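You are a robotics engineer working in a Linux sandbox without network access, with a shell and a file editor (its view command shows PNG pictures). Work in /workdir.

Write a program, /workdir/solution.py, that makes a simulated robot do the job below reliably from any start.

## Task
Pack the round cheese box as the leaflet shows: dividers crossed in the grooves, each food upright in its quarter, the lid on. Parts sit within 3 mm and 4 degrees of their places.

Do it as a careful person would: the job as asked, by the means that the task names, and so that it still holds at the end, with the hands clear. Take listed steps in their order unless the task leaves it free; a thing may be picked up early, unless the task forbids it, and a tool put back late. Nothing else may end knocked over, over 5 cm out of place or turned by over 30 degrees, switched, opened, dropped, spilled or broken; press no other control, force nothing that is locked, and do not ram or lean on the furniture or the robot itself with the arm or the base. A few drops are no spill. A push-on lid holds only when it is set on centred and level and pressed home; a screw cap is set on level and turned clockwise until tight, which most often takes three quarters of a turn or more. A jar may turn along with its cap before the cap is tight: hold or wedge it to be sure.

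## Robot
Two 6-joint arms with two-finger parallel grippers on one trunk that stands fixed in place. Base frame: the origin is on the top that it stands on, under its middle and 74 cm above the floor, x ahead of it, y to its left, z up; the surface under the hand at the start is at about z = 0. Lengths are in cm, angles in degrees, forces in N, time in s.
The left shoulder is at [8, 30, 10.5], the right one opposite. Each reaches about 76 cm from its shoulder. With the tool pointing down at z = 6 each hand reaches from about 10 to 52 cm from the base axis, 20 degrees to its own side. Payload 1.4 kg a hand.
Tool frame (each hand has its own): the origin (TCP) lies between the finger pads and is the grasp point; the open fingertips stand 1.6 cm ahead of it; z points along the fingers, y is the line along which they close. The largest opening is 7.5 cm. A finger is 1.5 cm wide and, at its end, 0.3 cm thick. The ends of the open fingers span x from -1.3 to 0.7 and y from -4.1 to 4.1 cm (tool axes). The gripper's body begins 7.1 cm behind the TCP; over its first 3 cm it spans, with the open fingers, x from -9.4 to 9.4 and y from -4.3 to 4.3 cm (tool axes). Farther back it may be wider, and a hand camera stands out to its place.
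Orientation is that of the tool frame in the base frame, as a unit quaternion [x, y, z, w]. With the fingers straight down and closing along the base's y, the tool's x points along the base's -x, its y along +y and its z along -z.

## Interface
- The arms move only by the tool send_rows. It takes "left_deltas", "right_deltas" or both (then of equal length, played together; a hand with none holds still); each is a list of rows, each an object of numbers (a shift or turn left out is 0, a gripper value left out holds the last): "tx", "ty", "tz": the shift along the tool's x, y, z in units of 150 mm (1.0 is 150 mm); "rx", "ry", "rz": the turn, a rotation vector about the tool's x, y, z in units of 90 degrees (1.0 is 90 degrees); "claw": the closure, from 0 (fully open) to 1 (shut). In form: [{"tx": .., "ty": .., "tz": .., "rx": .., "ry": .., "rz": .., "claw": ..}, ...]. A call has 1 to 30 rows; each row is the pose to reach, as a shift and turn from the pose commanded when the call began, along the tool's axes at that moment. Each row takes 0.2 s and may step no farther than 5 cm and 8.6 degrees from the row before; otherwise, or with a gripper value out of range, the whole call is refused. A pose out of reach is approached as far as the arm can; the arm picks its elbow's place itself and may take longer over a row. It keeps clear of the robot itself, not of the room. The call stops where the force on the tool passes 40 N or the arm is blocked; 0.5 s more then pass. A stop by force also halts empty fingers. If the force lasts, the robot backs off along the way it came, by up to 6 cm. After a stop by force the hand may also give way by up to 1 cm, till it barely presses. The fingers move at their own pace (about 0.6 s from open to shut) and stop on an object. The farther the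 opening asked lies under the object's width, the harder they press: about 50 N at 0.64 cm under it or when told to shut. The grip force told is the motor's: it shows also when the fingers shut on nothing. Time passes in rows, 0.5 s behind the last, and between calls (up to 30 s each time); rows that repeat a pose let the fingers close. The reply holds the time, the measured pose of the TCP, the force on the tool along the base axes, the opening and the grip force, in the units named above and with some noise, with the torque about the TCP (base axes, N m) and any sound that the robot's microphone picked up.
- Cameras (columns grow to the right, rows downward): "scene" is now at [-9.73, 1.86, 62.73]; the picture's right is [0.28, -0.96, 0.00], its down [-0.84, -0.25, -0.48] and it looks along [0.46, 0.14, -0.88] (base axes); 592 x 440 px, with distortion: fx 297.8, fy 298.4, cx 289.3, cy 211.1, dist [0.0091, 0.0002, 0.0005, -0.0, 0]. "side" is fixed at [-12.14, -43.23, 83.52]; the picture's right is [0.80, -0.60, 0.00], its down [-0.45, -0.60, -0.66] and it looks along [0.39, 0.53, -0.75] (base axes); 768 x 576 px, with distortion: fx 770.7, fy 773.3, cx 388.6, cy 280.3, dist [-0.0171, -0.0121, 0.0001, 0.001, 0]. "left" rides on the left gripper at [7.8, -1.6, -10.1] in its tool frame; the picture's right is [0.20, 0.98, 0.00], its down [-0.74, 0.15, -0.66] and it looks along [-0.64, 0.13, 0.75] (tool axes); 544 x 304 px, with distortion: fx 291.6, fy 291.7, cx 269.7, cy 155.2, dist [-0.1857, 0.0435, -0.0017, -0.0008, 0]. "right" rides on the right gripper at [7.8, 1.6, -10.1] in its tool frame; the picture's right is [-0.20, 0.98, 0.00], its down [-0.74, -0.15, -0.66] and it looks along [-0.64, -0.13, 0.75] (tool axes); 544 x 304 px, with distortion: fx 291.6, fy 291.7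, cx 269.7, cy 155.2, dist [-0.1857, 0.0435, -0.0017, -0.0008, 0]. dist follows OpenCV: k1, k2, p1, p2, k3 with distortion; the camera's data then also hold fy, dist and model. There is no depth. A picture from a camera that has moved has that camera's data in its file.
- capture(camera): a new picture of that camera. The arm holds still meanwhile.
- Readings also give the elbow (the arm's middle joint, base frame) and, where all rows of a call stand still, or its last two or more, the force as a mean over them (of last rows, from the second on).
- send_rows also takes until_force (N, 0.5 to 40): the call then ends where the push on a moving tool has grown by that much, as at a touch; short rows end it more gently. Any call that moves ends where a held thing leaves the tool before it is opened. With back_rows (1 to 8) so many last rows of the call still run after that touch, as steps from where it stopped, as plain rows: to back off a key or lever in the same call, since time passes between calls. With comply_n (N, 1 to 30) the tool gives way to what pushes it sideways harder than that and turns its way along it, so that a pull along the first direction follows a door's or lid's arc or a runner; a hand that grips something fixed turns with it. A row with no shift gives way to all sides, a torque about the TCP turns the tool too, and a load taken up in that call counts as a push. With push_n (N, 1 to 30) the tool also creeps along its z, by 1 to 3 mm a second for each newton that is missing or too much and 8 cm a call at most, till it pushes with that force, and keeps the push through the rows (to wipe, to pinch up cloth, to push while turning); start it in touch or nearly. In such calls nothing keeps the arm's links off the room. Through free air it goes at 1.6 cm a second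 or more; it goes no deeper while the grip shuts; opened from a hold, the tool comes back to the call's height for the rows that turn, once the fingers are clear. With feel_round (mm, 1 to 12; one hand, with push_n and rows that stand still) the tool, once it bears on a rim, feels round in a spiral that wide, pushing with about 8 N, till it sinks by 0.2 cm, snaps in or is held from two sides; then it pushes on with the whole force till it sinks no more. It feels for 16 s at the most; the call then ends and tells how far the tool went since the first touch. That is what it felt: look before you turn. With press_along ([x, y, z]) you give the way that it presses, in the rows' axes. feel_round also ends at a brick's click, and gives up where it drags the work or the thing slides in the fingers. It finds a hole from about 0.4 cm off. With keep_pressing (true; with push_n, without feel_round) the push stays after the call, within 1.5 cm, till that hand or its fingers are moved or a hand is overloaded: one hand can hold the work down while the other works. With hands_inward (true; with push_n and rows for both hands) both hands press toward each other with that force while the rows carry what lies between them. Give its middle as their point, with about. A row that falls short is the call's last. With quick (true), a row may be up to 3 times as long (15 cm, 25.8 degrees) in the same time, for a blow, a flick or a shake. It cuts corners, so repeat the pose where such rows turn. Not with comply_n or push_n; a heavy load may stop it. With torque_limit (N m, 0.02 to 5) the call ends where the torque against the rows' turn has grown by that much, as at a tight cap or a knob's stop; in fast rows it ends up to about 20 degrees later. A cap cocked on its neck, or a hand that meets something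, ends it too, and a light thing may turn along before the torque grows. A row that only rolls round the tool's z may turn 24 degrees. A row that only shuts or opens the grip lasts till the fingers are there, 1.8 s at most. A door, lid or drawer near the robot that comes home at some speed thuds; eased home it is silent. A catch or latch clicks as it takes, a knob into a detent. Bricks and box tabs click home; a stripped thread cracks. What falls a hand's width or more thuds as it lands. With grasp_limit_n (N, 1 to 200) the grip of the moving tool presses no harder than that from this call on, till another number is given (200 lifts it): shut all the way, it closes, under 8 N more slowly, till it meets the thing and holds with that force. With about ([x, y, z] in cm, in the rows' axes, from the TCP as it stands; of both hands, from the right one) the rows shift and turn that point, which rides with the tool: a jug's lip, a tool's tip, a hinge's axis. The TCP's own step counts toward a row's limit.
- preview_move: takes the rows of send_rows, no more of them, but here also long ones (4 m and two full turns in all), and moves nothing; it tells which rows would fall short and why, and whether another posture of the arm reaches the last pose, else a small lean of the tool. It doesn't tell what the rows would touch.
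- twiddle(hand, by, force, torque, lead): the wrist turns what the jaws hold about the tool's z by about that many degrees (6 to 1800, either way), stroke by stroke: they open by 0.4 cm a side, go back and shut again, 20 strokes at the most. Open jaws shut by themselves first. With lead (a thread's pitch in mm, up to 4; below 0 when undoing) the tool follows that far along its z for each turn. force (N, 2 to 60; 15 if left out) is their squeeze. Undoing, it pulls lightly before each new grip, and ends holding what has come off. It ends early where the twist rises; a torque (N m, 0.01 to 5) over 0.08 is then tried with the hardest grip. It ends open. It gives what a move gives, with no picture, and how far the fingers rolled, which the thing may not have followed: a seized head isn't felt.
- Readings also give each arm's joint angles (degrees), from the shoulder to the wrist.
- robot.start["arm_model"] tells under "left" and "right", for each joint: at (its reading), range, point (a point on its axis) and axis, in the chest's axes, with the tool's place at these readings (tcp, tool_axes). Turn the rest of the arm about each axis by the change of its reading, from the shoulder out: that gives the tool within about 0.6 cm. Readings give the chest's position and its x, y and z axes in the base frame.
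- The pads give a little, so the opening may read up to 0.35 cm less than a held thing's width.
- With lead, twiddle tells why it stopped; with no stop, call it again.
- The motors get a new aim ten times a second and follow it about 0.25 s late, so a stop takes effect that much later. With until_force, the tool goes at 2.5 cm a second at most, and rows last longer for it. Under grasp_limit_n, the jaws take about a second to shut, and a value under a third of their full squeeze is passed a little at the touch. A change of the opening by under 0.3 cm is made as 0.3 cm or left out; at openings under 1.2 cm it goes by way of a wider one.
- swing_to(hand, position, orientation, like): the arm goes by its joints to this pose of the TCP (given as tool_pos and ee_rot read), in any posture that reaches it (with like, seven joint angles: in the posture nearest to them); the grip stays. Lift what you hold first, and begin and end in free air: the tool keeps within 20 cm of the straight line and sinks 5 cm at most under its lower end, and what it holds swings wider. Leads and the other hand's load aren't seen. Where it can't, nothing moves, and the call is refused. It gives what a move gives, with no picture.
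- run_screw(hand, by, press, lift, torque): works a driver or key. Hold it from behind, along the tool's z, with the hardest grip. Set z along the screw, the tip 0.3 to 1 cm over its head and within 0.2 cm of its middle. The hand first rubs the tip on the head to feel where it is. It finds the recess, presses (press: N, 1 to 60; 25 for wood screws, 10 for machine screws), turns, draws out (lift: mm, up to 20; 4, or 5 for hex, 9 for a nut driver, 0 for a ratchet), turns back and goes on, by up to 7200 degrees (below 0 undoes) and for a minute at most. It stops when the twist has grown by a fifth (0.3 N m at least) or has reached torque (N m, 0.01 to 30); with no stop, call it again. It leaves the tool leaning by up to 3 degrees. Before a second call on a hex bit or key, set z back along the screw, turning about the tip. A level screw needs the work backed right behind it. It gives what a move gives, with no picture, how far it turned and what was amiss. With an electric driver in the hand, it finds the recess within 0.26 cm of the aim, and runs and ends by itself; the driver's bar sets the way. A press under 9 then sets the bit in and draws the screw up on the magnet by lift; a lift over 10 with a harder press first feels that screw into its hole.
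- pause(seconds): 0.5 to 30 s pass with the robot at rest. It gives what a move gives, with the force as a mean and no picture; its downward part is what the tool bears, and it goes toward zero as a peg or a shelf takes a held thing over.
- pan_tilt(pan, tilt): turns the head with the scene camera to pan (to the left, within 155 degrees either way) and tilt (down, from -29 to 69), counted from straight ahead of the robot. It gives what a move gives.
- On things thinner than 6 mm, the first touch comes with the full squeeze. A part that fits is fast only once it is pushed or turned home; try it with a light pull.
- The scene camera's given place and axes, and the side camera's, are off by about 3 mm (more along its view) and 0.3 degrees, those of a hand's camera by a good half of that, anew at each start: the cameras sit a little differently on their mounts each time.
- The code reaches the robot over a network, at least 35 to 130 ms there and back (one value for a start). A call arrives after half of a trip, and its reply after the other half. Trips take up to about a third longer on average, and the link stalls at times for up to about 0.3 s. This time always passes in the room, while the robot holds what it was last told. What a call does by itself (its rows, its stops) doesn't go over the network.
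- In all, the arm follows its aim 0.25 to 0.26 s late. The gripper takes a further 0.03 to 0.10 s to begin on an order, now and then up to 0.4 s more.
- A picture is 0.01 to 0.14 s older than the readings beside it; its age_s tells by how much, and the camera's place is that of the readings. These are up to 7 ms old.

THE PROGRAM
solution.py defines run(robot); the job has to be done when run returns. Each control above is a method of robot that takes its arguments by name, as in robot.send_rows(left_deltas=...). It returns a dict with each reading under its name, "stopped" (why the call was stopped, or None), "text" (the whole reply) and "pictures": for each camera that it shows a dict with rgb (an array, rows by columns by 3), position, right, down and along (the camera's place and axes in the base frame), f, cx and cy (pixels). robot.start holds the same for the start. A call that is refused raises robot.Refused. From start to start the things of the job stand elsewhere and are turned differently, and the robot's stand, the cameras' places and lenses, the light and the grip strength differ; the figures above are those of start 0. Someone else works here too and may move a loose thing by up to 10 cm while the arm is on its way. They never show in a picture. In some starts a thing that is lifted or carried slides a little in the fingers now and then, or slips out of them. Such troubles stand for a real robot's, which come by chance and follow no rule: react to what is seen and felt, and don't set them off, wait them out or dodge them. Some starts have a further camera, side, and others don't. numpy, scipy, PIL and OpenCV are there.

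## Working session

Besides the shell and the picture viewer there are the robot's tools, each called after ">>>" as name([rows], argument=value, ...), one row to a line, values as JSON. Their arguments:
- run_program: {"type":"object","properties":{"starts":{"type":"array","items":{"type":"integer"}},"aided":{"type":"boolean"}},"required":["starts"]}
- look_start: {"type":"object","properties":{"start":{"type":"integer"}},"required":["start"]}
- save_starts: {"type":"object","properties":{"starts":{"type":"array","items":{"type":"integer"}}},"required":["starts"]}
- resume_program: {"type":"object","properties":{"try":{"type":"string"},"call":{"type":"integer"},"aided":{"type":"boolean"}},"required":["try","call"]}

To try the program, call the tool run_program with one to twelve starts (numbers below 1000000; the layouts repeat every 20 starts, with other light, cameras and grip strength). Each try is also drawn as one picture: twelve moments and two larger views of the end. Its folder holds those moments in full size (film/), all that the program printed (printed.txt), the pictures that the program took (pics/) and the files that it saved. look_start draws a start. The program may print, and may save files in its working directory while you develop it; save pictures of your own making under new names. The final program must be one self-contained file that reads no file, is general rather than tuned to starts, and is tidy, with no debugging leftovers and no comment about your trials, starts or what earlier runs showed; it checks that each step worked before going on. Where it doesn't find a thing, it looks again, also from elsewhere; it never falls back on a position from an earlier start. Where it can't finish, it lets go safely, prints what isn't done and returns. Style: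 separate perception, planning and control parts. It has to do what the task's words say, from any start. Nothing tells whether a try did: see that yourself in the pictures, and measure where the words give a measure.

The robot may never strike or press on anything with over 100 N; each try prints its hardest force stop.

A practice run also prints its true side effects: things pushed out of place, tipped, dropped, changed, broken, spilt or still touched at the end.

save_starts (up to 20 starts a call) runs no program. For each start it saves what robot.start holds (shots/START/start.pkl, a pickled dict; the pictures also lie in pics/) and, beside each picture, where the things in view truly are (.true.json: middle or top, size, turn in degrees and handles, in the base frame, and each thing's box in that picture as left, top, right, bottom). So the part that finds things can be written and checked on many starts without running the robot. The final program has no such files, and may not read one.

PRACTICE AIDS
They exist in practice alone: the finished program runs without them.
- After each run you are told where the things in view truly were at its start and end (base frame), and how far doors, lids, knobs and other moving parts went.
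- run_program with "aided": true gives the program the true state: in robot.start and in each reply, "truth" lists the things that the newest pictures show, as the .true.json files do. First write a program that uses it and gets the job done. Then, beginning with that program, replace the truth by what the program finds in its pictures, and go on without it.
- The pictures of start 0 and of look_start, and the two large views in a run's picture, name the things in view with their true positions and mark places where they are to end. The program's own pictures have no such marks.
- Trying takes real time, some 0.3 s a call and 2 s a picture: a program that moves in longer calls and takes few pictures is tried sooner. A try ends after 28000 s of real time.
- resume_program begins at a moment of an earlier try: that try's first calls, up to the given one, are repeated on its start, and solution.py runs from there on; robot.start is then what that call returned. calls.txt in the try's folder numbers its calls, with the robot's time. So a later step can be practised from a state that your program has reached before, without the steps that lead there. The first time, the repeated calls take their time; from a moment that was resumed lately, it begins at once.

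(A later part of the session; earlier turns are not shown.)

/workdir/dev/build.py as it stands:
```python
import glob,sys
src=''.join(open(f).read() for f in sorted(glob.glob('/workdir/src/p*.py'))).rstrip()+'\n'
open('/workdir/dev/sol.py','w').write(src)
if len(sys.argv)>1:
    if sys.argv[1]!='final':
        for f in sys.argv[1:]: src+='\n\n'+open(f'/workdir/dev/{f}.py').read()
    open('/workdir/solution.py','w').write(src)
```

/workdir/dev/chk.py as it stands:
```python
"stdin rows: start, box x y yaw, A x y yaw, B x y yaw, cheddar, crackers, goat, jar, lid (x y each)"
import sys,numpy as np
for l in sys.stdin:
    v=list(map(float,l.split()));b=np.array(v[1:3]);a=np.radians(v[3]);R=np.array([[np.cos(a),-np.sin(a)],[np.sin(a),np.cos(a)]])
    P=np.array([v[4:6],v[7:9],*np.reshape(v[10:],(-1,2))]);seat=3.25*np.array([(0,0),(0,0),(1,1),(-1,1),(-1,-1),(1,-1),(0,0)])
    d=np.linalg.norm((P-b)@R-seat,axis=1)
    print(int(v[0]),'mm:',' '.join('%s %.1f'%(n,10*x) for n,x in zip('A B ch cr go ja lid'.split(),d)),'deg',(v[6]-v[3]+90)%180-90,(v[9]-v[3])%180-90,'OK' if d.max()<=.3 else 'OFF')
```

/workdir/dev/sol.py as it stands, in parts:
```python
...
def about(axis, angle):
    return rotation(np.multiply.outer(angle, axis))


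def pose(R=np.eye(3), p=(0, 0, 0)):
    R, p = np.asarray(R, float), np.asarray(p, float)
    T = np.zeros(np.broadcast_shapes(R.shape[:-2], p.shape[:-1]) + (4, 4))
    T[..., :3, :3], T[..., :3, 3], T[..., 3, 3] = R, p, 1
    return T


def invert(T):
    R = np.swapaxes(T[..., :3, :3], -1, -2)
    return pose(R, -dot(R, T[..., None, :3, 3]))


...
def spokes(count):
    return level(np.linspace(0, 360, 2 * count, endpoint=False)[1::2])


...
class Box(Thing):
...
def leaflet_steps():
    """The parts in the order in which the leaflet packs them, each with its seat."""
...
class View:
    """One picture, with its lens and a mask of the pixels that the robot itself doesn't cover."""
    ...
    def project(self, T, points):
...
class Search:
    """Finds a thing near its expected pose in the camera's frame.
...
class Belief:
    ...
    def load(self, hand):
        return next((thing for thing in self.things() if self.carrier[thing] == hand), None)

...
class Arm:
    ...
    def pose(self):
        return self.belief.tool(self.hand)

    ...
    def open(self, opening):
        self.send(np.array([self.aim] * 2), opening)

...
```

View /workdir/runs/030_start212/film.png

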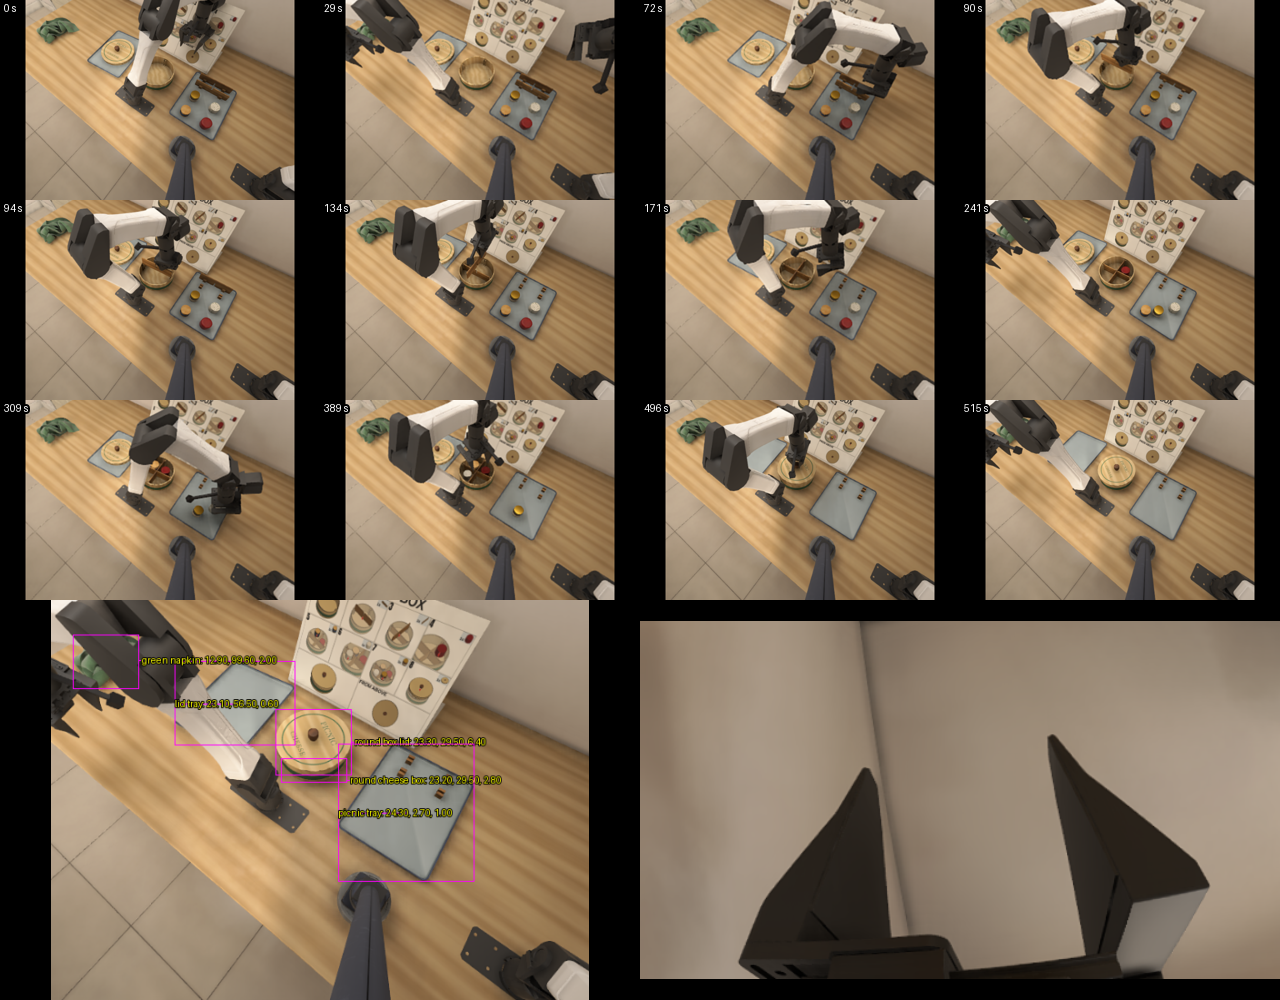

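```bash
cd /workdir/dev; cat ../runs/030_start212/pics/265_left.json | head -c 700; echo; cat > jm.py <<'E'
"measure the foods against the box in single pictures of a clean run"
import json,sys,numpy as np,cv2
from sol import *
run,box_at=sys.argv[1],[float(x) for x in sys.argv[2].split(',')];ims=[]
parts=leaflet_steps();box=Box();box.grooves_known=True;box.filled={0,90};rng=np.random.default_rng(0)
for n in sys.argv[3:]:
    d=json.load(open(f'/workdir/runs/{run}/pics/{n}.json'));d=d.get('camera_data',d);im=cv2.imread(f'/workdir/runs/{run}/pics/{n}.png');d['rgb']=im[...,::-1]
    d.setdefault('f',d.get('fx'));v=View('left',d)
    T=invert(v.pose)@pose(about(Z,box_at[2]),(*box_at[:2],0));free=lambda p:np.ones(len(p),bool)
    for sg in ([1.5,1.5,1,4,4,4],[.3,.3,.3,1,1,2]): fb=Search(v,box,T,np.diag(np.square(sg)),free).run(rng);T=fb.pose
    v.pose=pose(about(Z,box_at[2]),(*box_at[:2],0))@invert(T);im=cv2.resize(im,None,fx=1.2,fy=1.2);s=n+' box q%.2f '%fb.edges_found
    for f in parts[2:6]:
        top=lambda p:p[:,2]>f.height-1
        ff=Search(v,f,T@f.seat,np.diag(np.square([.3,.3,.02,.2,.2,.01])),top).run(rng,0)
        if ff: s+='| %s %s q%.2f '%(f.name,np.round((invert(T@f.seat)@ff.pose)[:2,3],2),ff.edges_found)
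        for a in v.project(T@f.seat,spokes(24)*(f.radius-.1)+f.height*Z): cv2.circle(im,tuple(np.round((a+.5)*1.2-.5).astype(int)),1,(0,255,0),-1)
    print(s);ims.append(im)
cv2.imwrite('m0.png',np.vstack(ims))
E
python jm.py 030_start212 23.2,29.5,-85 263_left 265_left 267_left
```

```text
{"position": [11.89, 27.26, 20.81], "right": [-0.2378, 0.9707, -0.0358], "down": [0.637, 0.1837, 0.7487], "along": [0.7332, 0.1552, -0.662], "f": 291.6, "cx": 269.7, "cy": 155.2, "fy": 291.7, "dist": [-0.1857, 0.0435, -0.0017, -0.0008, 0], "model": "radial", "age_s": 0.026}
263_left box q0.54 | cheddar [ 0.49 -0.16] q0.74 | crackers [0.59 0.42] q0.93 | goat cheese [-0.34  0.44] q0.90 | jar [ 0.   -0.18] q0.68 
265_left box q0.78 | cheddar [ 0.05 -0.07] q0.92 | crackers [ 0.09 -0.06] q0.95 | goat cheese [-0.19 -0.04] q0.63 | jar [ 0.   -0.05] q0.83 
267_left box q0.81 | cheddar [-0.02 -0.03] q1.00 | crackers [ 0.09 -0.05] q0.98 | goat cheese [-0.21  0.05] q0.71 | jar [ 0.06 -0.11] q0.79 
```

View /workdir/dev/m0.png

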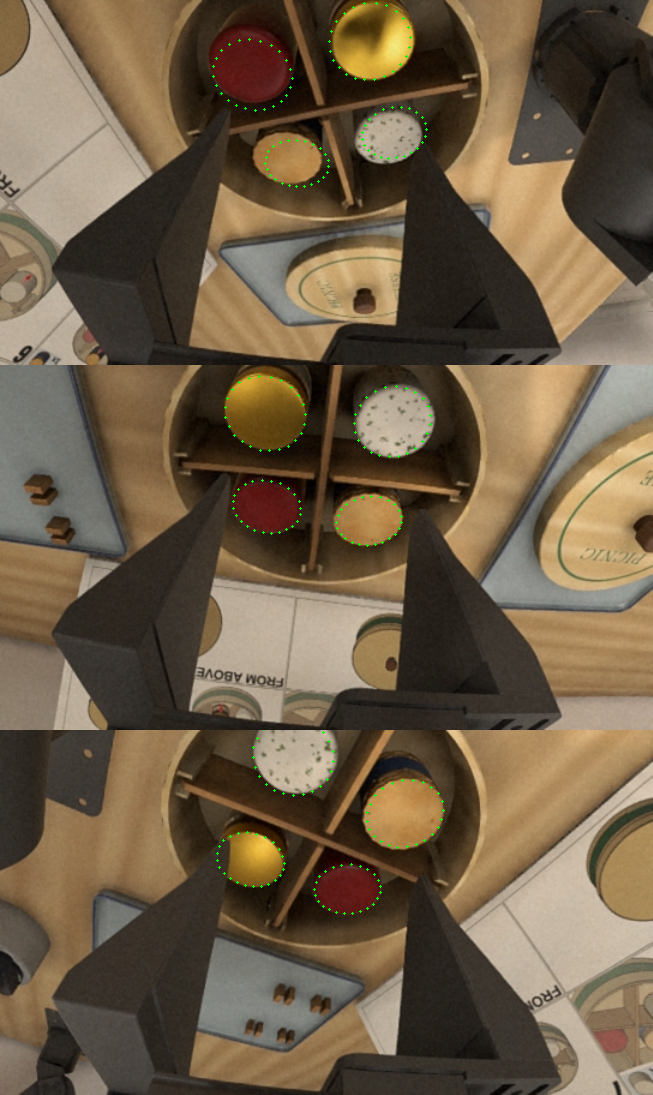

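```bash
cd /workdir/dev; cp ../solution.py ../solution_v63_final.py; python build.py harness
```

```text
(no output)
```

>>> run_program(starts=[220,221,222,223,224,225,226,227,228,229,230,231], aided=true)

```text
start 220: the program ran to its end; ended at 439 s after 228 calls; force stops 0; side effects: none; picture: runs/031_start220/film.png
truly, at the start (base frame, cm): round cheese box middle [28.3, 14.6, 2.8], turned -62.0 degrees; notched divider middle [35.5, -11.7, 2.6], turned -90.0 degrees; notched divider middle [40.0, -11.7, 2.6], turned -90.0 degrees; waxed cheddar truckle middle [19.3, -16.6, 2.3], turned -90.0 degrees; cracker stack middle [19.3, -6.6, 2.5], turned -90.0 degrees; herb goat cheese middle [28.0, -16.6, 2.2], turned -90.0 degrees; fig chutney jar middle [28.0, -6.6, 2.6], turned -90.0 degrees; round box lid middle [29.3, 42.5, 2.4], turned -91.0 degrees; lid tray middle [29.3, 42.5, 0.6], turned -91.0 degrees; picnic cheese box leaflet middle [56.8, 14.6, 13.3], turned -93.0 degrees; picnic tray middle [28.8, -11.6, 1.0], turned -90.0 degrees
truly, at the end (base frame, cm): round cheese box middle [28.3, 14.6, 2.8], turned -63.0 degrees; notched divider middle [28.3, 14.7, 2.7], turned -63.0 degrees; notched divider middle [28.4, 14.7, 2.7], turned -153.0 degrees; waxed cheddar truckle middle [32.6, 13.3, 2.4], turned -37.0 degrees; cracker stack middle [29.6, 19.2, 2.6], turned -129.0 degrees; herb goat cheese middle [23.9, 16.1, 2.3], turned -44.0 degrees; fig chutney jar middle [26.9, 10.2, 2.7], turned -66.0 degrees; round box lid middle [28.2, 14.7, 6.4], turned -148.0 degrees; green napkin middle [17.9, 84.6, 2.0], its own corners [[8.5, 80.9, 0.1], [13.8, 91.7, 0.1], [15.7, 88.2, 2.9], [27.3, 74.1, 0.1]], 25%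 lying open; picnic tray middle [28.8, -11.6, 1.0], turned -90.0 degrees
A 0.00/0.00/0.0 B 0.00/-0.00/0.0 ch 0.14/0.00/0.0 cr 0.09/0.00/0.0 go 0.03/0.00/0.0 ja 0.09/0.00/0.0 li 0.16/0.05/0.3 t439 cpu60 pics86 calls228

start 221: the program ran to its end; ended at 616 s after 283 calls; force stops 0; side effects: none; picture: runs/031_start221/film.png
truly, at the start (base frame, cm): round cheese box middle [31.4, 9.9, 2.8], turned -83.0 degrees; notched divider middle [39.0, -14.5, 2.6], turned -74.0 degrees; notched divider middle [43.3, -13.3, 2.6], turned -74.0 degrees; waxed cheddar truckle middle [24.9, -23.9, 2.3], turned -74.0 degrees; cracker stack middle [22.1, -14.3, 2.5], turned -74.0 degrees; herb goat cheese middle [33.2, -21.4, 2.2], turned -74.0 degrees; fig chutney jar middle [30.4, -11.8, 2.6], turned -74.0 degrees; round box lid middle [34.7, 37.0, 2.4], turned -89.0 degrees; lid tray middle [34.7, 37.0, 0.6], turned -89.0 degrees; picnic tray middle [32.6, -16.4, 1.0], turned -74.0 degrees; picnic cheese box leaflet middle [61.4, 10.8, 13.3], turned -93.0 degrees
truly, at the end (base frame, cm): round cheese box middle [31.4, 10.0, 2.8], turned -83.0 degrees; notched divider middle [31.5, 10.0, 2.7], turned -83.0 degrees; notched divider middle [31.5, 10.0, 2.7], turned -173.0 degrees; waxed cheddar truckle middle [35.1, 7.2, 2.4], turned -50.0 degrees; cracker stack middle [34.2, 13.5, 2.6], turned -18.0 degrees; herb goat cheese middle [27.8, 12.9, 2.3], turned -1.0 degrees; fig chutney jar middle [28.6, 6.4, 2.7], turned -56.0 degrees; round box lid middle [31.3, 10.1, 6.4], turned -143.0 degrees; picnic tray middle [32.6, -16.4, 1.0], turned -74.0 degrees; green napkin middle [22.9, 79.6, 2.0], its own corners [[13.5, 75.9, 0.1], [18.8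, 86.7, 0.1], [20.7, 83.2, 2.9], [32.3, 69.1, 0.1]], 25% lying open
A 0.00/-0.00/0.0 B 0.00/-0.00/0.0 ch 0.08/0.01/0.0 cr 0.08/0.00/0.0 go 0.06/0.00/0.0 ja 0.05/0.01/0.0 li 0.23/0.02/0.3 t616 cpu77 pics101 calls283

start 222: the program ran to its end; ended at 481 s after 224 calls; force stops 0; side effects: none; picture: runs/031_start222/film.png
truly, at the start (base frame, cm): round cheese box middle [27.7, 15.6, 2.8], turned -87.0 degrees; notched divider middle [35.5, -12.6, 2.6], turned -89.0 degrees; notched divider middle [40.0, -12.5, 2.6], turned -89.0 degrees; waxed cheddar truckle middle [19.4, -17.8, 2.3], turned -89.0 degrees; cracker stack middle [19.3, -7.8, 2.5], turned -89.0 degrees; herb goat cheese middle [28.1, -17.7, 2.2], turned -89.0 degrees; fig chutney jar middle [28.0, -7.7, 2.6], turned -89.0 degrees; round box lid middle [28.6, 40.5, 2.4], turned -93.0 degrees; lid tray middle [28.6, 40.5, 0.6], turned -93.0 degrees; picnic cheese box leaflet middle [54.8, 13.1, 13.3], turned -91.0 degrees; picnic tray middle [28.8, -12.6, 1.0], turned -89.0 degrees
truly, at the end (base frame, cm): round cheese box middle [27.7, 15.6, 2.8], turned -87.0 degrees; notched divider middle [27.7, 15.6, 2.7], turned -87.0 degrees; notched divider middle [27.8, 15.6, 2.7], turned 3.0 degrees; waxed cheddar truckle middle [31.0, 12.6, 2.4], turned -59.0 degrees; cracker stack middle [30.8, 18.9, 2.6], turned 30.0 degrees; herb goat cheese middle [24.2, 18.5, 2.3], turned -37.0 degrees; fig chutney jar middle [24.5, 12.2, 2.7], turned -87.0 degrees; round box lid middle [27.7, 15.6, 6.4], turned -151.0 degrees; green napkin middle [17.9, 84.6, 2.0], its own corners [[8.5, 80.9, 0.1], [13.8, 91.7, 0.1], [15.7, 88.2, 2.9], [27.3, 74.1, 0.1]], 25% lying open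; picnic tray middle [28.9, -12.7, 1.0], turned -89.0 degrees
A 0.00/0.00/0.0 B 0.00/0.00/0.0 ch 0.11/0.00/0.0 cr 0.07/0.00/0.0 go 0.04/0.00/0.0 ja 0.06/0.01/0.0 li 0.14/0.00/0.2 t481 cpu64 pics86 calls224

start 223: the program ran to its end; ended at 645 s after 331 calls; force stops 0; side effects: none; picture: runs/031_start223/film.png
truly, at the start (base frame, cm): round cheese box middle [30.7, 10.2, 2.8], turned -94.0 degrees; notched divider middle [39.7, -17.1, 2.6], turned -91.0 degrees; notched divider middle [44.2, -17.2, 2.6], turned -91.0 degrees; waxed cheddar truckle middle [23.4, -21.8, 2.3], turned -91.0 degrees; cracker stack middle [23.6, -11.8, 2.5], turned -91.0 degrees; herb goat cheese middle [32.1, -22.0, 2.2], turned -91.0 degrees; fig chutney jar middle [32.3, -12.0, 2.6], turned -91.0 degrees; round box lid middle [33.1, 34.8, 2.4], turned -88.0 degrees; lid tray middle [33.1, 34.8, 0.6], turned -88.0 degrees; picnic tray middle [33.0, -17.0, 1.0], turned -91.0 degrees; picnic cheese box leaflet middle [59.8, 11.6, 13.3], turned -90.0 degrees
truly, at the end (base frame, cm): round cheese box middle [39.7, 9.1, 2.8], turned -90.0 degrees; notched divider middle [39.7, 9.1, 2.7], turned -90.0 degrees; notched divider middle [39.7, 9.1, 2.7], turned 180.0 degrees; waxed cheddar truckle middle [42.7, 5.9, 2.4], turned -72.0 degrees; cracker stack middle [42.8, 12.2, 2.6], turned 14.0 degrees; herb goat cheese middle [36.5, 12.2, 2.3], turned -25.0 degrees; fig chutney jar middle [36.4, 5.9, 2.7], turned -82.0 degrees; round box lid middle [39.8, 9.0, 6.4], turned -131.0 degrees; picnic tray middle [33.0, -17.0, 1.0], turned -91.0 degrees; green napkin middle [22.9, 79.6, 2.0], its own corners [[13.5, 75.9, 0.1], [18.8, 86.7, 0.1],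 [20.7, 83.2, 2.9], [32.3, 69.1, 0.1]], 25% lying open
Setback: the divider with its notch down did not go into its grooves
A 0.00/0.00/0.0 B 0.00/-0.00/0.0 ch 0.11/0.00/0.0 cr 0.15/0.00/0.0 cr 0.11/0.00/0.0 go 0.13/0.00/0.0 ja 0.07/0.00/0.0 li 0.14/-0.07/0.6 t645 cpu82 pics125 calls331

start 224: the program ran to its end; ended at 562 s after 308 calls; force stops 0; side effects: none; picture: runs/031_start224/film.png
truly, at the start (base frame, cm): round cheese box middle [27.4, 16.6, 2.8], turned -97.0 degrees; notched divider middle [34.2, -12.2, 2.6], turned -93.0 degrees; notched divider middle [38.7, -12.4, 2.6], turned -93.0 degrees; waxed cheddar truckle middle [17.7, -16.4, 2.3], turned -93.0 degrees; cracker stack middle [18.2, -6.5, 2.5], turned -93.0 degrees; herb goat cheese middle [26.4, -16.9, 2.2], turned -93.0 degrees; fig chutney jar middle [26.9, -6.9, 2.6], turned -93.0 degrees; round box lid middle [28.0, 41.8, 2.4], turned -89.0 degrees; lid tray middle [28.0, 41.8, 0.6], turned -89.0 degrees; picnic cheese box leaflet middle [55.9, 14.3, 13.3], turned -92.0 degrees; picnic tray middle [27.5, -11.9, 1.0], turned -93.0 degrees
truly, at the end (base frame, cm): round cheese box middle [27.5, 16.9, 2.8], turned -98.0 degrees; notched divider middle [27.6, 16.8, 2.7], turned -97.0 degrees; notched divider middle [27.6, 16.8, 2.7], turned -8.0 degrees; waxed cheddar truckle middle [30.3, 13.2, 2.4], turned -66.0 degrees; cracker stack middle [31.2, 19.6, 2.6], turned 13.0 degrees; herb goat cheese middle [24.8, 20.5, 2.3], turned -82.0 degrees; fig chutney jar middle [23.9, 14.1, 2.7], turned -102.0 degrees; round box lid middle [27.5, 16.9, 6.4], turned -151.0 degrees; green napkin middle [17.9, 84.6, 2.0], its own corners [[8.5, 80.9,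 0.1], [13.8, 91.7, 0.1], [15.7, 88.2, 2.9], [27.3, 74.1, 0.1]], 25% lying open; picnic tray middle [27.5, -11.9, 1.0], turned -93.0 degrees
A 0.00/-0.00/0.0 B 0.00/0.00/0.0 ch 0.06/0.00/0.0 cr 0.02/0.00/0.0 go 0.07/0.00/0.0 go 0.15/0.00/0.0 go 0.02/0.00/0.0 ja 0.05/0.01/0.0 li 0.20/-0.00/0.4 t562 cpu79 pics111 calls308

start 225: the program ran to its end; ended at 712 s after 328 calls; force stops 0; side effects: none; picture: runs/031_start225/film.png
truly, at the start (base frame, cm): round cheese box middle [33.3, 9.4, 2.8], turned -100.0 degrees; notched divider middle [40.2, -14.5, 2.6], turned -85.0 degrees; notched divider middle [44.6, -14.1, 2.6], turned -85.0 degrees; waxed cheddar truckle middle [24.4, -20.8, 2.3], turned -85.0 degrees; cracker stack middle [23.6, -10.8, 2.5], turned -85.0 degrees; herb goat cheese middle [33.1, -20.1, 2.2], turned -85.0 degrees; fig chutney jar middle [32.3, -10.1, 2.6], turned -85.0 degrees; round box lid middle [33.3, 36.2, 2.4], turned -95.0 degrees; lid tray middle [33.3, 36.2, 0.6], turned -95.0 degrees; picnic tray middle [33.5, -15.0, 1.0], turned -85.0 degrees; picnic cheese box leaflet middle [61.9, 10.2, 13.3], turned -91.0 degrees
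truly, at the end (base frame, cm): round cheese box middle [40.9, 6.3, 2.8], turned -101.0 degrees; notched divider middle [41.0, 6.3, 2.7], turned -101.0 degrees; notched divider middle [41.0, 6.3, 2.7], turned 169.0 degrees; waxed cheddar truckle middle [43.5, 2.5, 2.4], turned -100.0 degrees; cracker stack middle [44.6, 8.9, 2.6], turned -41.0 degrees; herb goat cheese middle [38.3, 10.1, 2.3], turned -30.0 degrees; fig chutney jar middle [37.1, 3.7, 2.7], turned -87.0 degrees; round box lid middle [40.8, 6.3, 6.4], turned -157.0 degrees; picnic tray middle [33.5, -15.0, 1.0], turned -85.0 degrees; green napkin middle [22.9, 79.6, 2.0], its own corners [[13.5, 75.9, 0.1], [18.8, 86.7, 0.1], [20.7, 83.2, 2.9], [32.3, 69.1, 0.1]], 25% lying open
Setback: the goat cheese has been moved
Setback: the goat cheese has been moved
Setback: the goat cheese has been moved
Setback: the goat cheese has been moved
Setback: the left hand was stopped: stopped in row 7 (left hand): the held thing left the tool; the commanded pose is now the measured one
A 0.00/0.00/0.0 B 0.00/0.00/0.0 ch 0.09/0.01/0.0 cr 0.09/0.01/0.0 go 0.02/0.00/0.0 ja 0.06/0.00/0.0 li 0.10/-0.09/0.5 t712 cpu90 pics117 calls328

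start 226: the program ran to its end; ended at 459 s after 226 calls; force stops 0; side effects: none; picture: runs/031_start226/film.png
truly, at the start (base frame, cm): round cheese box middle [30.4, 9.6, 2.8], turned -90.0 degrees; notched divider middle [39.9, -16.2, 2.6], turned -90.0 degrees; notched divider middle [44.4, -16.2, 2.6], turned -90.0 degrees; waxed cheddar truckle middle [23.7, -21.4, 2.3], turned -90.0 degrees; cracker stack middle [23.6, -11.4, 2.5], turned -90.0 degrees; herb goat cheese middle [32.4, -21.3, 2.2], turned -90.0 degrees; fig chutney jar middle [32.3, -11.3, 2.6], turned -90.0 degrees; round box lid middle [33.1, 34.3, 2.4], turned -84.0 degrees; lid tray middle [33.1, 34.3, 0.6], turned -84.0 degrees; picnic tray middle [33.2, -16.3, 1.0], turned -90.0 degrees; picnic cheese box leaflet middle [60.6, 10.1, 13.3], turned -93.0 degrees
truly, at the end (base frame, cm): round cheese box middle [30.4, 9.7, 2.8], turned -90.0 degrees; notched divider middle [30.5, 9.7, 2.7], turned -90.0 degrees; notched divider middle [30.5, 9.7, 2.7], turned -180.0 degrees; waxed cheddar truckle middle [33.8, 6.5, 2.4], turned -70.0 degrees; cracker stack middle [33.7, 13.0, 2.6], turned 19.0 degrees; herb goat cheese middle [27.2, 12.8, 2.3], turned -24.0 degrees; fig chutney jar middle [27.2, 6.5, 2.7], turned -80.0 degrees; round box lid middle [30.5, 9.7, 6.4], turned -128.0 degrees; picnic tray middle [33.1, -16.3, 1.0], turned -89.0 degrees; green napkin middle [22.9, 79.6, 2.0], its own corners [[13.5, 75.9, 0.1], [18.8, 86.7, 0.1], [20.7, 83.2, 2.9], [32.3, 69.1, 0.1]], 25% lying open
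A 0.00/0.00/0.0 B 0.00/0.00/0.0 ch 0.15/0.01/0.0 cr 0.08/0.00/0.0 go 0.07/0.00/0.0 ja 0.04/0.00/0.0 li 0.11/0.02/0.4 t459 cpu63 pics86 calls226

start 227: the program ran to its end; ended at 465 s after 241 calls; force stops 0; side effects: none; picture: runs/031_start227/film.png
truly, at the start (base frame, cm): round cheese box middle [27.7, 30.7, 2.8], turned -101.0 degrees; notched divider middle [34.2, 6.4, 2.6], turned -92.0 degrees; notched divider middle [38.7, 6.3, 2.6], turned -92.0 degrees; waxed cheddar truckle middle [17.9, 1.9, 2.3], turned -92.0 degrees; cracker stack middle [18.1, 11.9, 2.5], turned -92.0 degrees; herb goat cheese middle [26.5, 1.6, 2.2], turned -92.0 degrees; fig chutney jar middle [26.8, 11.6, 2.6], turned -92.0 degrees; round box lid middle [29.0, 54.7, 2.4], turned -86.0 degrees; picnic cheese box leaflet middle [54.7, 27.9, 13.3], turned -91.0 degrees; picnic tray middle [27.5, 6.6, 1.0], turned -92.0 degrees; lid tray middle [29.0, 54.7, 0.6], turned -86.0 degrees
truly, at the end (base frame, cm): round cheese box middle [27.8, 30.6, 2.8], turned -101.0 degrees; notched divider middle [27.8, 30.6, 2.7], turned 79.0 degrees; notched divider middle [27.9, 30.6, 2.7], turned -11.0 degrees; waxed cheddar truckle middle [30.3, 26.9, 2.4], turned -83.0 degrees; cracker stack middle [31.6, 33.2, 2.6], turned -5.0 degrees; herb goat cheese middle [25.3, 34.4, 2.3], turned -106.0 degrees; fig chutney jar middle [24.0, 28.1, 2.7], turned -16.0 degrees; round box lid middle [27.8, 30.6, 6.4], turned -126.0 degrees; lid tray middle [29.0, 54.7, 0.6], turned -86.0 degrees; green napkin middle [17.9, 99.6, 2.0], its own corners [[8.5, 95.9, 0.1], [13.8, 106.7, 0.1], [15.7, 103.2, 2.9], [27.3, 89.1, 0.1]], 25% lying open
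Setback: the left hand was stopped: stopped in row 10 (left hand): the held thing left the tool; the commanded pose is now the measured one
A 0.00/0.00/0.0 B 0.00/-0.00/0.0 ch 0.08/0.01/0.0 cr 0.05/0.00/0.0 go 0.12/0.00/0.0 ja 0.10/0.00/0.0 li 0.15/0.00/0.2 t465 cpu71 pics96 calls241

start 228: the program ran to its end; ended at 479 s after 230 calls; force stops 0; side effects: none; picture: runs/031_start228/film.png
truly, at the start (base frame, cm): round cheese box middle [30.8, 10.0, 2.8], turned -81.0 degrees; notched divider middle [39.5, -17.8, 2.6], turned -92.0 degrees; notched divider middle [44.0, -18.0, 2.6], turned -92.0 degrees; waxed cheddar truckle middle [23.1, -22.1, 2.3], turned -92.0 degrees; cracker stack middle [23.5, -12.1, 2.5], turned -92.0 degrees; herb goat cheese middle [31.8, -22.5, 2.2], turned -92.0 degrees; fig chutney jar middle [32.2, -12.5, 2.6], turned -92.0 degrees; round box lid middle [33.3, 36.3, 2.4], turned -100.0 degrees; lid tray middle [33.3, 36.3, 0.6], turned -100.0 degrees; picnic tray middle [32.8, -17.5, 1.0], turned -92.0 degrees; picnic cheese box leaflet middle [60.4, 10.6, 13.3], turned -87.0 degrees
truly, at the end (base frame, cm): round cheese box middle [30.8, 10.0, 2.8], turned -81.0 degrees; notched divider middle [30.8, 10.1, 2.7], turned -81.0 degrees; notched divider middle [30.8, 10.0, 2.7], turned -171.0 degrees; waxed cheddar truckle middle [34.5, 7.4, 2.4], turned -70.0 degrees; cracker stack middle [33.5, 13.8, 2.6], turned 28.0 degrees; herb goat cheese middle [27.1, 12.6, 2.3], turned -17.0 degrees; fig chutney jar middle [28.1, 6.4, 2.7], turned -73.0 degrees; round box lid middle [30.8, 10.1, 6.4], turned -145.0 degrees; picnic tray middle [32.7, -17.5, 1.0], turned -92.0 degrees; green napkin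 middle [22.9, 79.6, 2.0], its own corners [[13.5, 75.9, 0.1], [18.8, 86.7, 0.1], [20.7, 83.2, 2.9], [32.3, 69.1, 0.1]], 25% lying open
A 0.00/-0.00/0.0 B 0.00/-0.00/0.0 ch 0.06/0.00/0.0 cr 0.02/0.00/0.0 go 0.01/0.00/0.0 ja 0.08/0.00/0.0 li 0.18/0.09/0.5 t479 cpu62 pics86 calls230

start 229: the program ran to its end; ended at 466 s after 225 calls; force stops 0; side effects: none; picture: runs/031_start229/film.png
truly, at the start (base frame, cm): round cheese box middle [31.6, 11.7, 2.8], turned -99.0 degrees; notched divider middle [40.0, -18.6, 2.6], turned -99.0 degrees; notched divider middle [44.5, -19.2, 2.6], turned -99.0 degrees; waxed cheddar truckle middle [23.3, -21.1, 2.3], turned -99.0 degrees; cracker stack middle [24.7, -11.2, 2.5], turned -99.0 degrees; herb goat cheese middle [31.9, -22.4, 2.2], turned -99.0 degrees; fig chutney jar middle [33.3, -12.5, 2.6], turned -99.0 degrees; round box lid middle [33.9, 35.0, 2.4], turned -89.0 degrees; lid tray middle [33.9, 35.0, 0.6], turned -89.0 degrees; picnic tray middle [33.4, -17.6, 1.0], turned -99.0 degrees; picnic cheese box leaflet middle [59.1, 10.0, 13.3], turned -90.0 degrees
truly, at the end (base frame, cm): round cheese box middle [31.6, 11.7, 2.8], turned -99.0 degrees; notched divider middle [31.6, 11.8, 2.7], turned -99.0 degrees; notched divider middle [31.6, 11.8, 2.7], turned 171.0 degrees; waxed cheddar truckle middle [34.3, 8.0, 2.4], turned -29.0 degrees; cracker stack middle [35.4, 14.4, 2.6], turned 2.0 degrees; herb goat cheese middle [28.9, 15.4, 2.3], turned -41.0 degrees; fig chutney jar middle [28.0, 9.0, 2.7], turned -97.0 degrees; round box lid middle [31.7, 11.8, 6.4], turned -136.0 degrees; picnic tray middle [33.4, -17.6, 1.0], turned -99.0 degrees; green napkin middle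 [22.9, 79.6, 2.0], its own corners [[13.5, 75.9, 0.1], [18.8, 86.7, 0.1], [20.7, 83.2, 2.9], [32.3, 69.1, 0.1]], 25% lying open
A 0.00/-0.00/0.0 B 0.00/-0.00/0.0 ch 0.11/0.01/0.0 cr 0.03/0.01/0.0 go 0.04/0.00/0.0 ja 0.09/0.01/0.0 li 0.13/0.00/0.4 t466 cpu61 pics86 calls225

start 230: the program ran to its end; ended at 526 s after 254 calls; force stops 0; side effects: none; picture: runs/031_start230/film.png
truly, at the start (base frame, cm): round cheese box middle [30.4, 10.7, 2.8], turned -68.0 degrees; notched divider middle [39.8, -17.1, 2.6], turned -97.0 degrees; notched divider middle [44.2, -17.7, 2.6], turned -97.0 degrees; waxed cheddar truckle middle [23.1, -20.1, 2.3], turned -97.0 degrees; cracker stack middle [24.3, -10.2, 2.5], turned -97.0 degrees; herb goat cheese middle [31.7, -21.2, 2.2], turned -97.0 degrees; fig chutney jar middle [32.9, -11.3, 2.6], turned -97.0 degrees; round box lid middle [34.3, 36.8, 2.4], turned -93.0 degrees; lid tray middle [34.3, 36.8, 0.6], turned -93.0 degrees; picnic tray middle [33.1, -16.3, 1.0], turned -97.0 degrees; picnic cheese box leaflet middle [60.9, 9.7, 13.3], turned -88.0 degrees
truly, at the end (base frame, cm): round cheese box middle [30.4, 10.9, 2.8], turned -67.0 degrees; notched divider middle [30.4, 11.0, 2.7], turned -67.0 degrees; notched divider middle [30.5, 10.9, 2.7], turned -157.0 degrees; waxed cheddar truckle middle [34.6, 9.3, 2.4], turned -80.0 degrees; cracker stack middle [32.1, 15.2, 2.6], turned -146.0 degrees; herb goat cheese middle [26.1, 12.6, 2.3], turned -11.0 degrees; fig chutney jar middle [28.6, 6.7, 2.7], turned -65.0 degrees; round box lid middle [30.4, 11.0, 6.4], turned -140.0 degrees; picnic tray middle [33.1, -16.3, 1.0], turned -97.0 degrees; green napkin middle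 [22.9, 79.6, 2.0], its own corners [[13.5, 75.9, 0.1], [18.8, 86.7, 0.1], [20.7, 83.2, 2.9], [32.3, 69.1, 0.1]], 25% lying open
A 0.00/0.00/0.0 B 0.00/0.00/0.0 ch 0.22/0.01/0.0 ch 0.08/0.00/0.0 cr 0.08/0.01/0.0 go 0.05/-0.00/0.0 ja 0.07/0.00/0.0 li 0.20/0.06/0.2 t526 cpu71 pics96 calls254

start 231: the program ran to its end; ended at 479 s after 238 calls; force stops 0; side effects: none; picture: runs/031_start231/film.png
truly, at the start (base frame, cm): round cheese box middle [27.5, 17.1, 2.8], turned -94.0 degrees; notched divider middle [35.0, -10.9, 2.6], turned -88.0 degrees; notched divider middle [39.5, -10.7, 2.6], turned -88.0 degrees; waxed cheddar truckle middle [19.0, -16.6, 2.3], turned -88.0 degrees; cracker stack middle [18.6, -6.6, 2.5], turned -88.0 degrees; herb goat cheese middle [27.7, -16.2, 2.2], turned -88.0 degrees; fig chutney jar middle [27.3, -6.2, 2.6], turned -88.0 degrees; round box lid middle [28.0, 39.9, 2.4], turned -87.0 degrees; lid tray middle [28.0, 39.9, 0.6], turned -87.0 degrees; picnic cheese box leaflet middle [55.3, 16.1, 13.3], turned -86.0 degrees; picnic tray middle [28.3, -11.2, 1.0], turned -88.0 degrees
truly, at the end (base frame, cm): round cheese box middle [20.8, 12.1, 2.8], turned -95.0 degrees; notched divider middle [20.7, 12.0, 2.7], turned -95.0 degrees; notched divider middle [20.7, 12.0, 2.7], turned -5.0 degrees; waxed cheddar truckle middle [23.6, 8.6, 2.4], turned -60.0 degrees; cracker stack middle [24.2, 15.0, 2.6], turned 20.0 degrees; herb goat cheese middle [17.7, 15.5, 2.3], turned -45.0 degrees; fig chutney jar middle [17.2, 9.2, 2.7], turned -170.0 degrees; round box lid middle [20.8, 12.2, 6.4], turned -159.0 degrees; green napkin middle [17.9, 84.6, 2.0], its own corners [[8.5, 80.9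, 0.1], [13.8, 91.7, 0.1], [15.7, 88.2, 2.9], [27.3, 74.1, 0.1]], 25% lying open; picnic tray middle [28.3, -11.2, 1.0], turned -88.0 degrees
Setback: the box is not where it was expected
A 0.00/-0.00/0.0 B 0.00/0.00/0.0 ch 0.08/0.00/0.0 cr 0.09/0.00/0.0 go 0.04/0.00/0.0 ja 0.11/0.00/0.0 li 0.16/0.05/0.6 t479 cpu65 pics90 calls238
```

```bash
cd /workdir/dev; python fin.py 031 | cut -c1-200; grep -n "SETBACK\|DISCOVER\|ADOPT\|LOCATE\|> pack \|> survey" ../runs/031_start225/dev.txt | cut -c1-170 | sed -n 9,60p
```

```text
start220 A -0.09,0.05,0.0/0 | B -0.04,0.13,0.0/0 | ch -0.14,-0.01,0.0/0 | cr -0.26,-0.00,0.0/0 | go -0.08,0.01,0.0/0 | ja 0.03,0.01,0.0/0 | li -0.13,-0.04,0.0/0 box moved 0.0
start221 A 0.01,0.10,0.0/0 | B 0.01,0.10,0.0/0 | ch -0.02,0.08,0.0/0 | cr 0.12,-0.04,0.0/0 | go -0.07,0.03,0.0/0 | ja -0.02,0.03,0.0/0 | li -0.11,-0.09,0.0/0 box moved 0.1
start222 A 0.00,0.00,0.0/0 | B 0.01,0.10,0.0/0 | ch -0.08,-0.11,0.0/0 | cr 0.12,0.02,0.0/0 | go 0.17,-0.09,0.0/0 | ja -0.02,-0.12,0.0/0 | li 0.00,0.00,0.0/0 box moved 0.0
start223 A 0.00,0.00,0.0/0 | B 0.00,0.00,0.0/0 | ch -0.05,-0.25,0.0/0 | cr 0.15,-0.15,0.0/0 | go 0.15,0.05,0.0/0 | ja -0.05,-0.05,0.0/0 | li 0.10,0.10,0.0/0 box moved 9.1
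start224 A 0.09,0.11,0.0/0 | B 0.09,0.11,0.0/0 | ch 0.02,0.04,0.0/0 | cr 0.06,0.04,0.0/0 | go 0.06,0.08,0.0/0 | ja 0.02,0.07,0.0/0 | li 0.00,0.00,0.0/0 box moved 0.3
start225 A -0.02,0.10,0.0/0 | B -0.02,0.10,0.0/0 | ch -0.02,0.03,0.0/0 | cr -0.01,-0.11,0.0/0 | go 0.02,-0.03,0.0/0 | ja 0.03,0.02,0.0/0 | li 0.02,-0.10,0.0/0 box moved 8.2
start226 A 0.00,0.10,0.0/0 | B 0.00,0.10,0.0/0 | ch -0.05,0.15,0.0/0 | cr -0.05,0.05,0.0/0 | go 0.15,0.05,0.0/0 | ja -0.05,0.05,0.0/0 | li 0.00,0.10,0.0/0 box moved 0.1
start227 A 0.00,0.00,0.0/0 | B -0.02,0.10,0.0/0 | ch -0.10,-0.09,0.0/0 | cr -0.03,-0.02,0.0/0 | go -0.00,0.07,0.0/0 | ja -0.07,-0.00,0.0/0 | li 0.00,0.00,0.0/0 box moved 0.1
start228 A -0.10,0.02,0.0/0 | B 0.00,0.00,0.0/179 | ch -0.10,-0.00,0.0/0 | cr -0.08,0.01,0.0/0 | go 0.10,0.00,0.0/0 | ja -0.12,0.02,0.0/0 | li -0.10,0.02,0.0/0 box moved 0.0
start229 A -0.10,-0.02,0.0/0 | B -0.10,-0.02,0.0/0 | ch -0.02,-0.00,0.0/0 | cr -0.01,0.08,0.0/0 | go 0.02,0.00,0.0/0 | ja -0.02,0.12,0.0/0 | li -0.11,0.08,0.0/0 box moved 0.0
start230 A -0.09,0.04,0.0/0 | B 0.04,0.09,0.0/0 | ch -0.14,-0.01,0.0/0 | cr -0.04,-0.00,0.0/0 | go 0.00,-0.04,0.0/0 | ja -0.09,-0.05,0.0/0 | li -0.09,0.04,0.0/0 box moved 0.2
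start231 A 0.11,-0.09,0.0/0 | B 0.11,-0.09,0.0/0 | ch -0.01,-0.16,0.0/0 | cr 0.06,-0.12,0.0/0 | go 0.13,-0.13,0.0/0 | ja -0.05,-0.08,0.0/0 | li -0.10,-0.01,0.0/0 box moved 8.4
29:    DISCOVER jar [32.24 -10.06 2.55][0.00 -0.00 1.00] est [19.46 -0.84 2.55] tilt0.0 err [-0.04 0.16 -0.05] tilt0
31:    DISCOVER lid [32.98 36.29 2.40][-0.00 -0.00 1.00] est [-26.90 -0.08 2.40] tilt0.0 err [-0.10 -0.08 0.00] tilt0
78: > pack A
90:       DISCOVER cheddar False False
165: > pack B
174:       DISCOVER cheddar False False
175:       DISCOVER goat False False
353:  > pack cheddar
441:  > pack crackers
451:        DISCOVER goat False False
502:        DISCOVER goat [31.93 -20.14 2.20][-0.00 0.00 1.00] est [28.24 -1.51 2.28] tilt0.2 err [0.72 -1.19 0.01] tilt0
503:      SETBACK the goat cheese has been moved
506: > survey
515:  > pack crackers
528:        DISCOVER goat [31.87 -20.10 2.20][-0.00 0.00 1.00] est [28.12 -1.50 2.28] tilt0.2 err [0.60 -1.13 0.01] tilt0
529:      SETBACK the goat cheese has been moved
532: > survey
542:  > pack crackers
555:        DISCOVER goat [31.90 -20.11 2.20][-0.00 0.00 1.00] est [28.07 -1.46 2.28] tilt0.2 err [0.55 -1.03 0.01] tilt0
556:      SETBACK the goat cheese has been moved
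559: > survey
569:  > pack crackers
582:        DISCOVER goat [31.94 -20.09 2.20][-0.00 0.00 1.00] est [28.01 -1.42 2.28] tilt0.2 err [0.49 -0.95 0.02] tilt0
583:      SETBACK the goat cheese has been moved
586: > survey
596:  > pack crackers
684:  > pack goat
784:  > pack jar
882: > pack lid
905:   SETBACK the left hand was stopped: stopped in row 7 (left hand): the held thing left the tool; the commanded pose is now the measured one
908: > survey
912:    LOCATE lid [32.56 36.32 2.35][-0.00 0.01 1.00] 1.24
915:    ADOPT lid [32.55 36.26 2.37][-0.00 -0.00 1.00] est [-26.59 -15.58 2.32] tilt0.3 err [0.33 -0.41 0.01] tilt0
916: > pack lid
937:      LOCATE lid [33.84 36.52 2.74][0.01 -0.01 1.00] 1.20
940:      ADOPT lid [34.07 36.73 2.79][0.01 -0.01 1.00] est [-27.77 -13.79 2.74] tilt0.4 err [-0.70 1.13 0.43] tilt0
```

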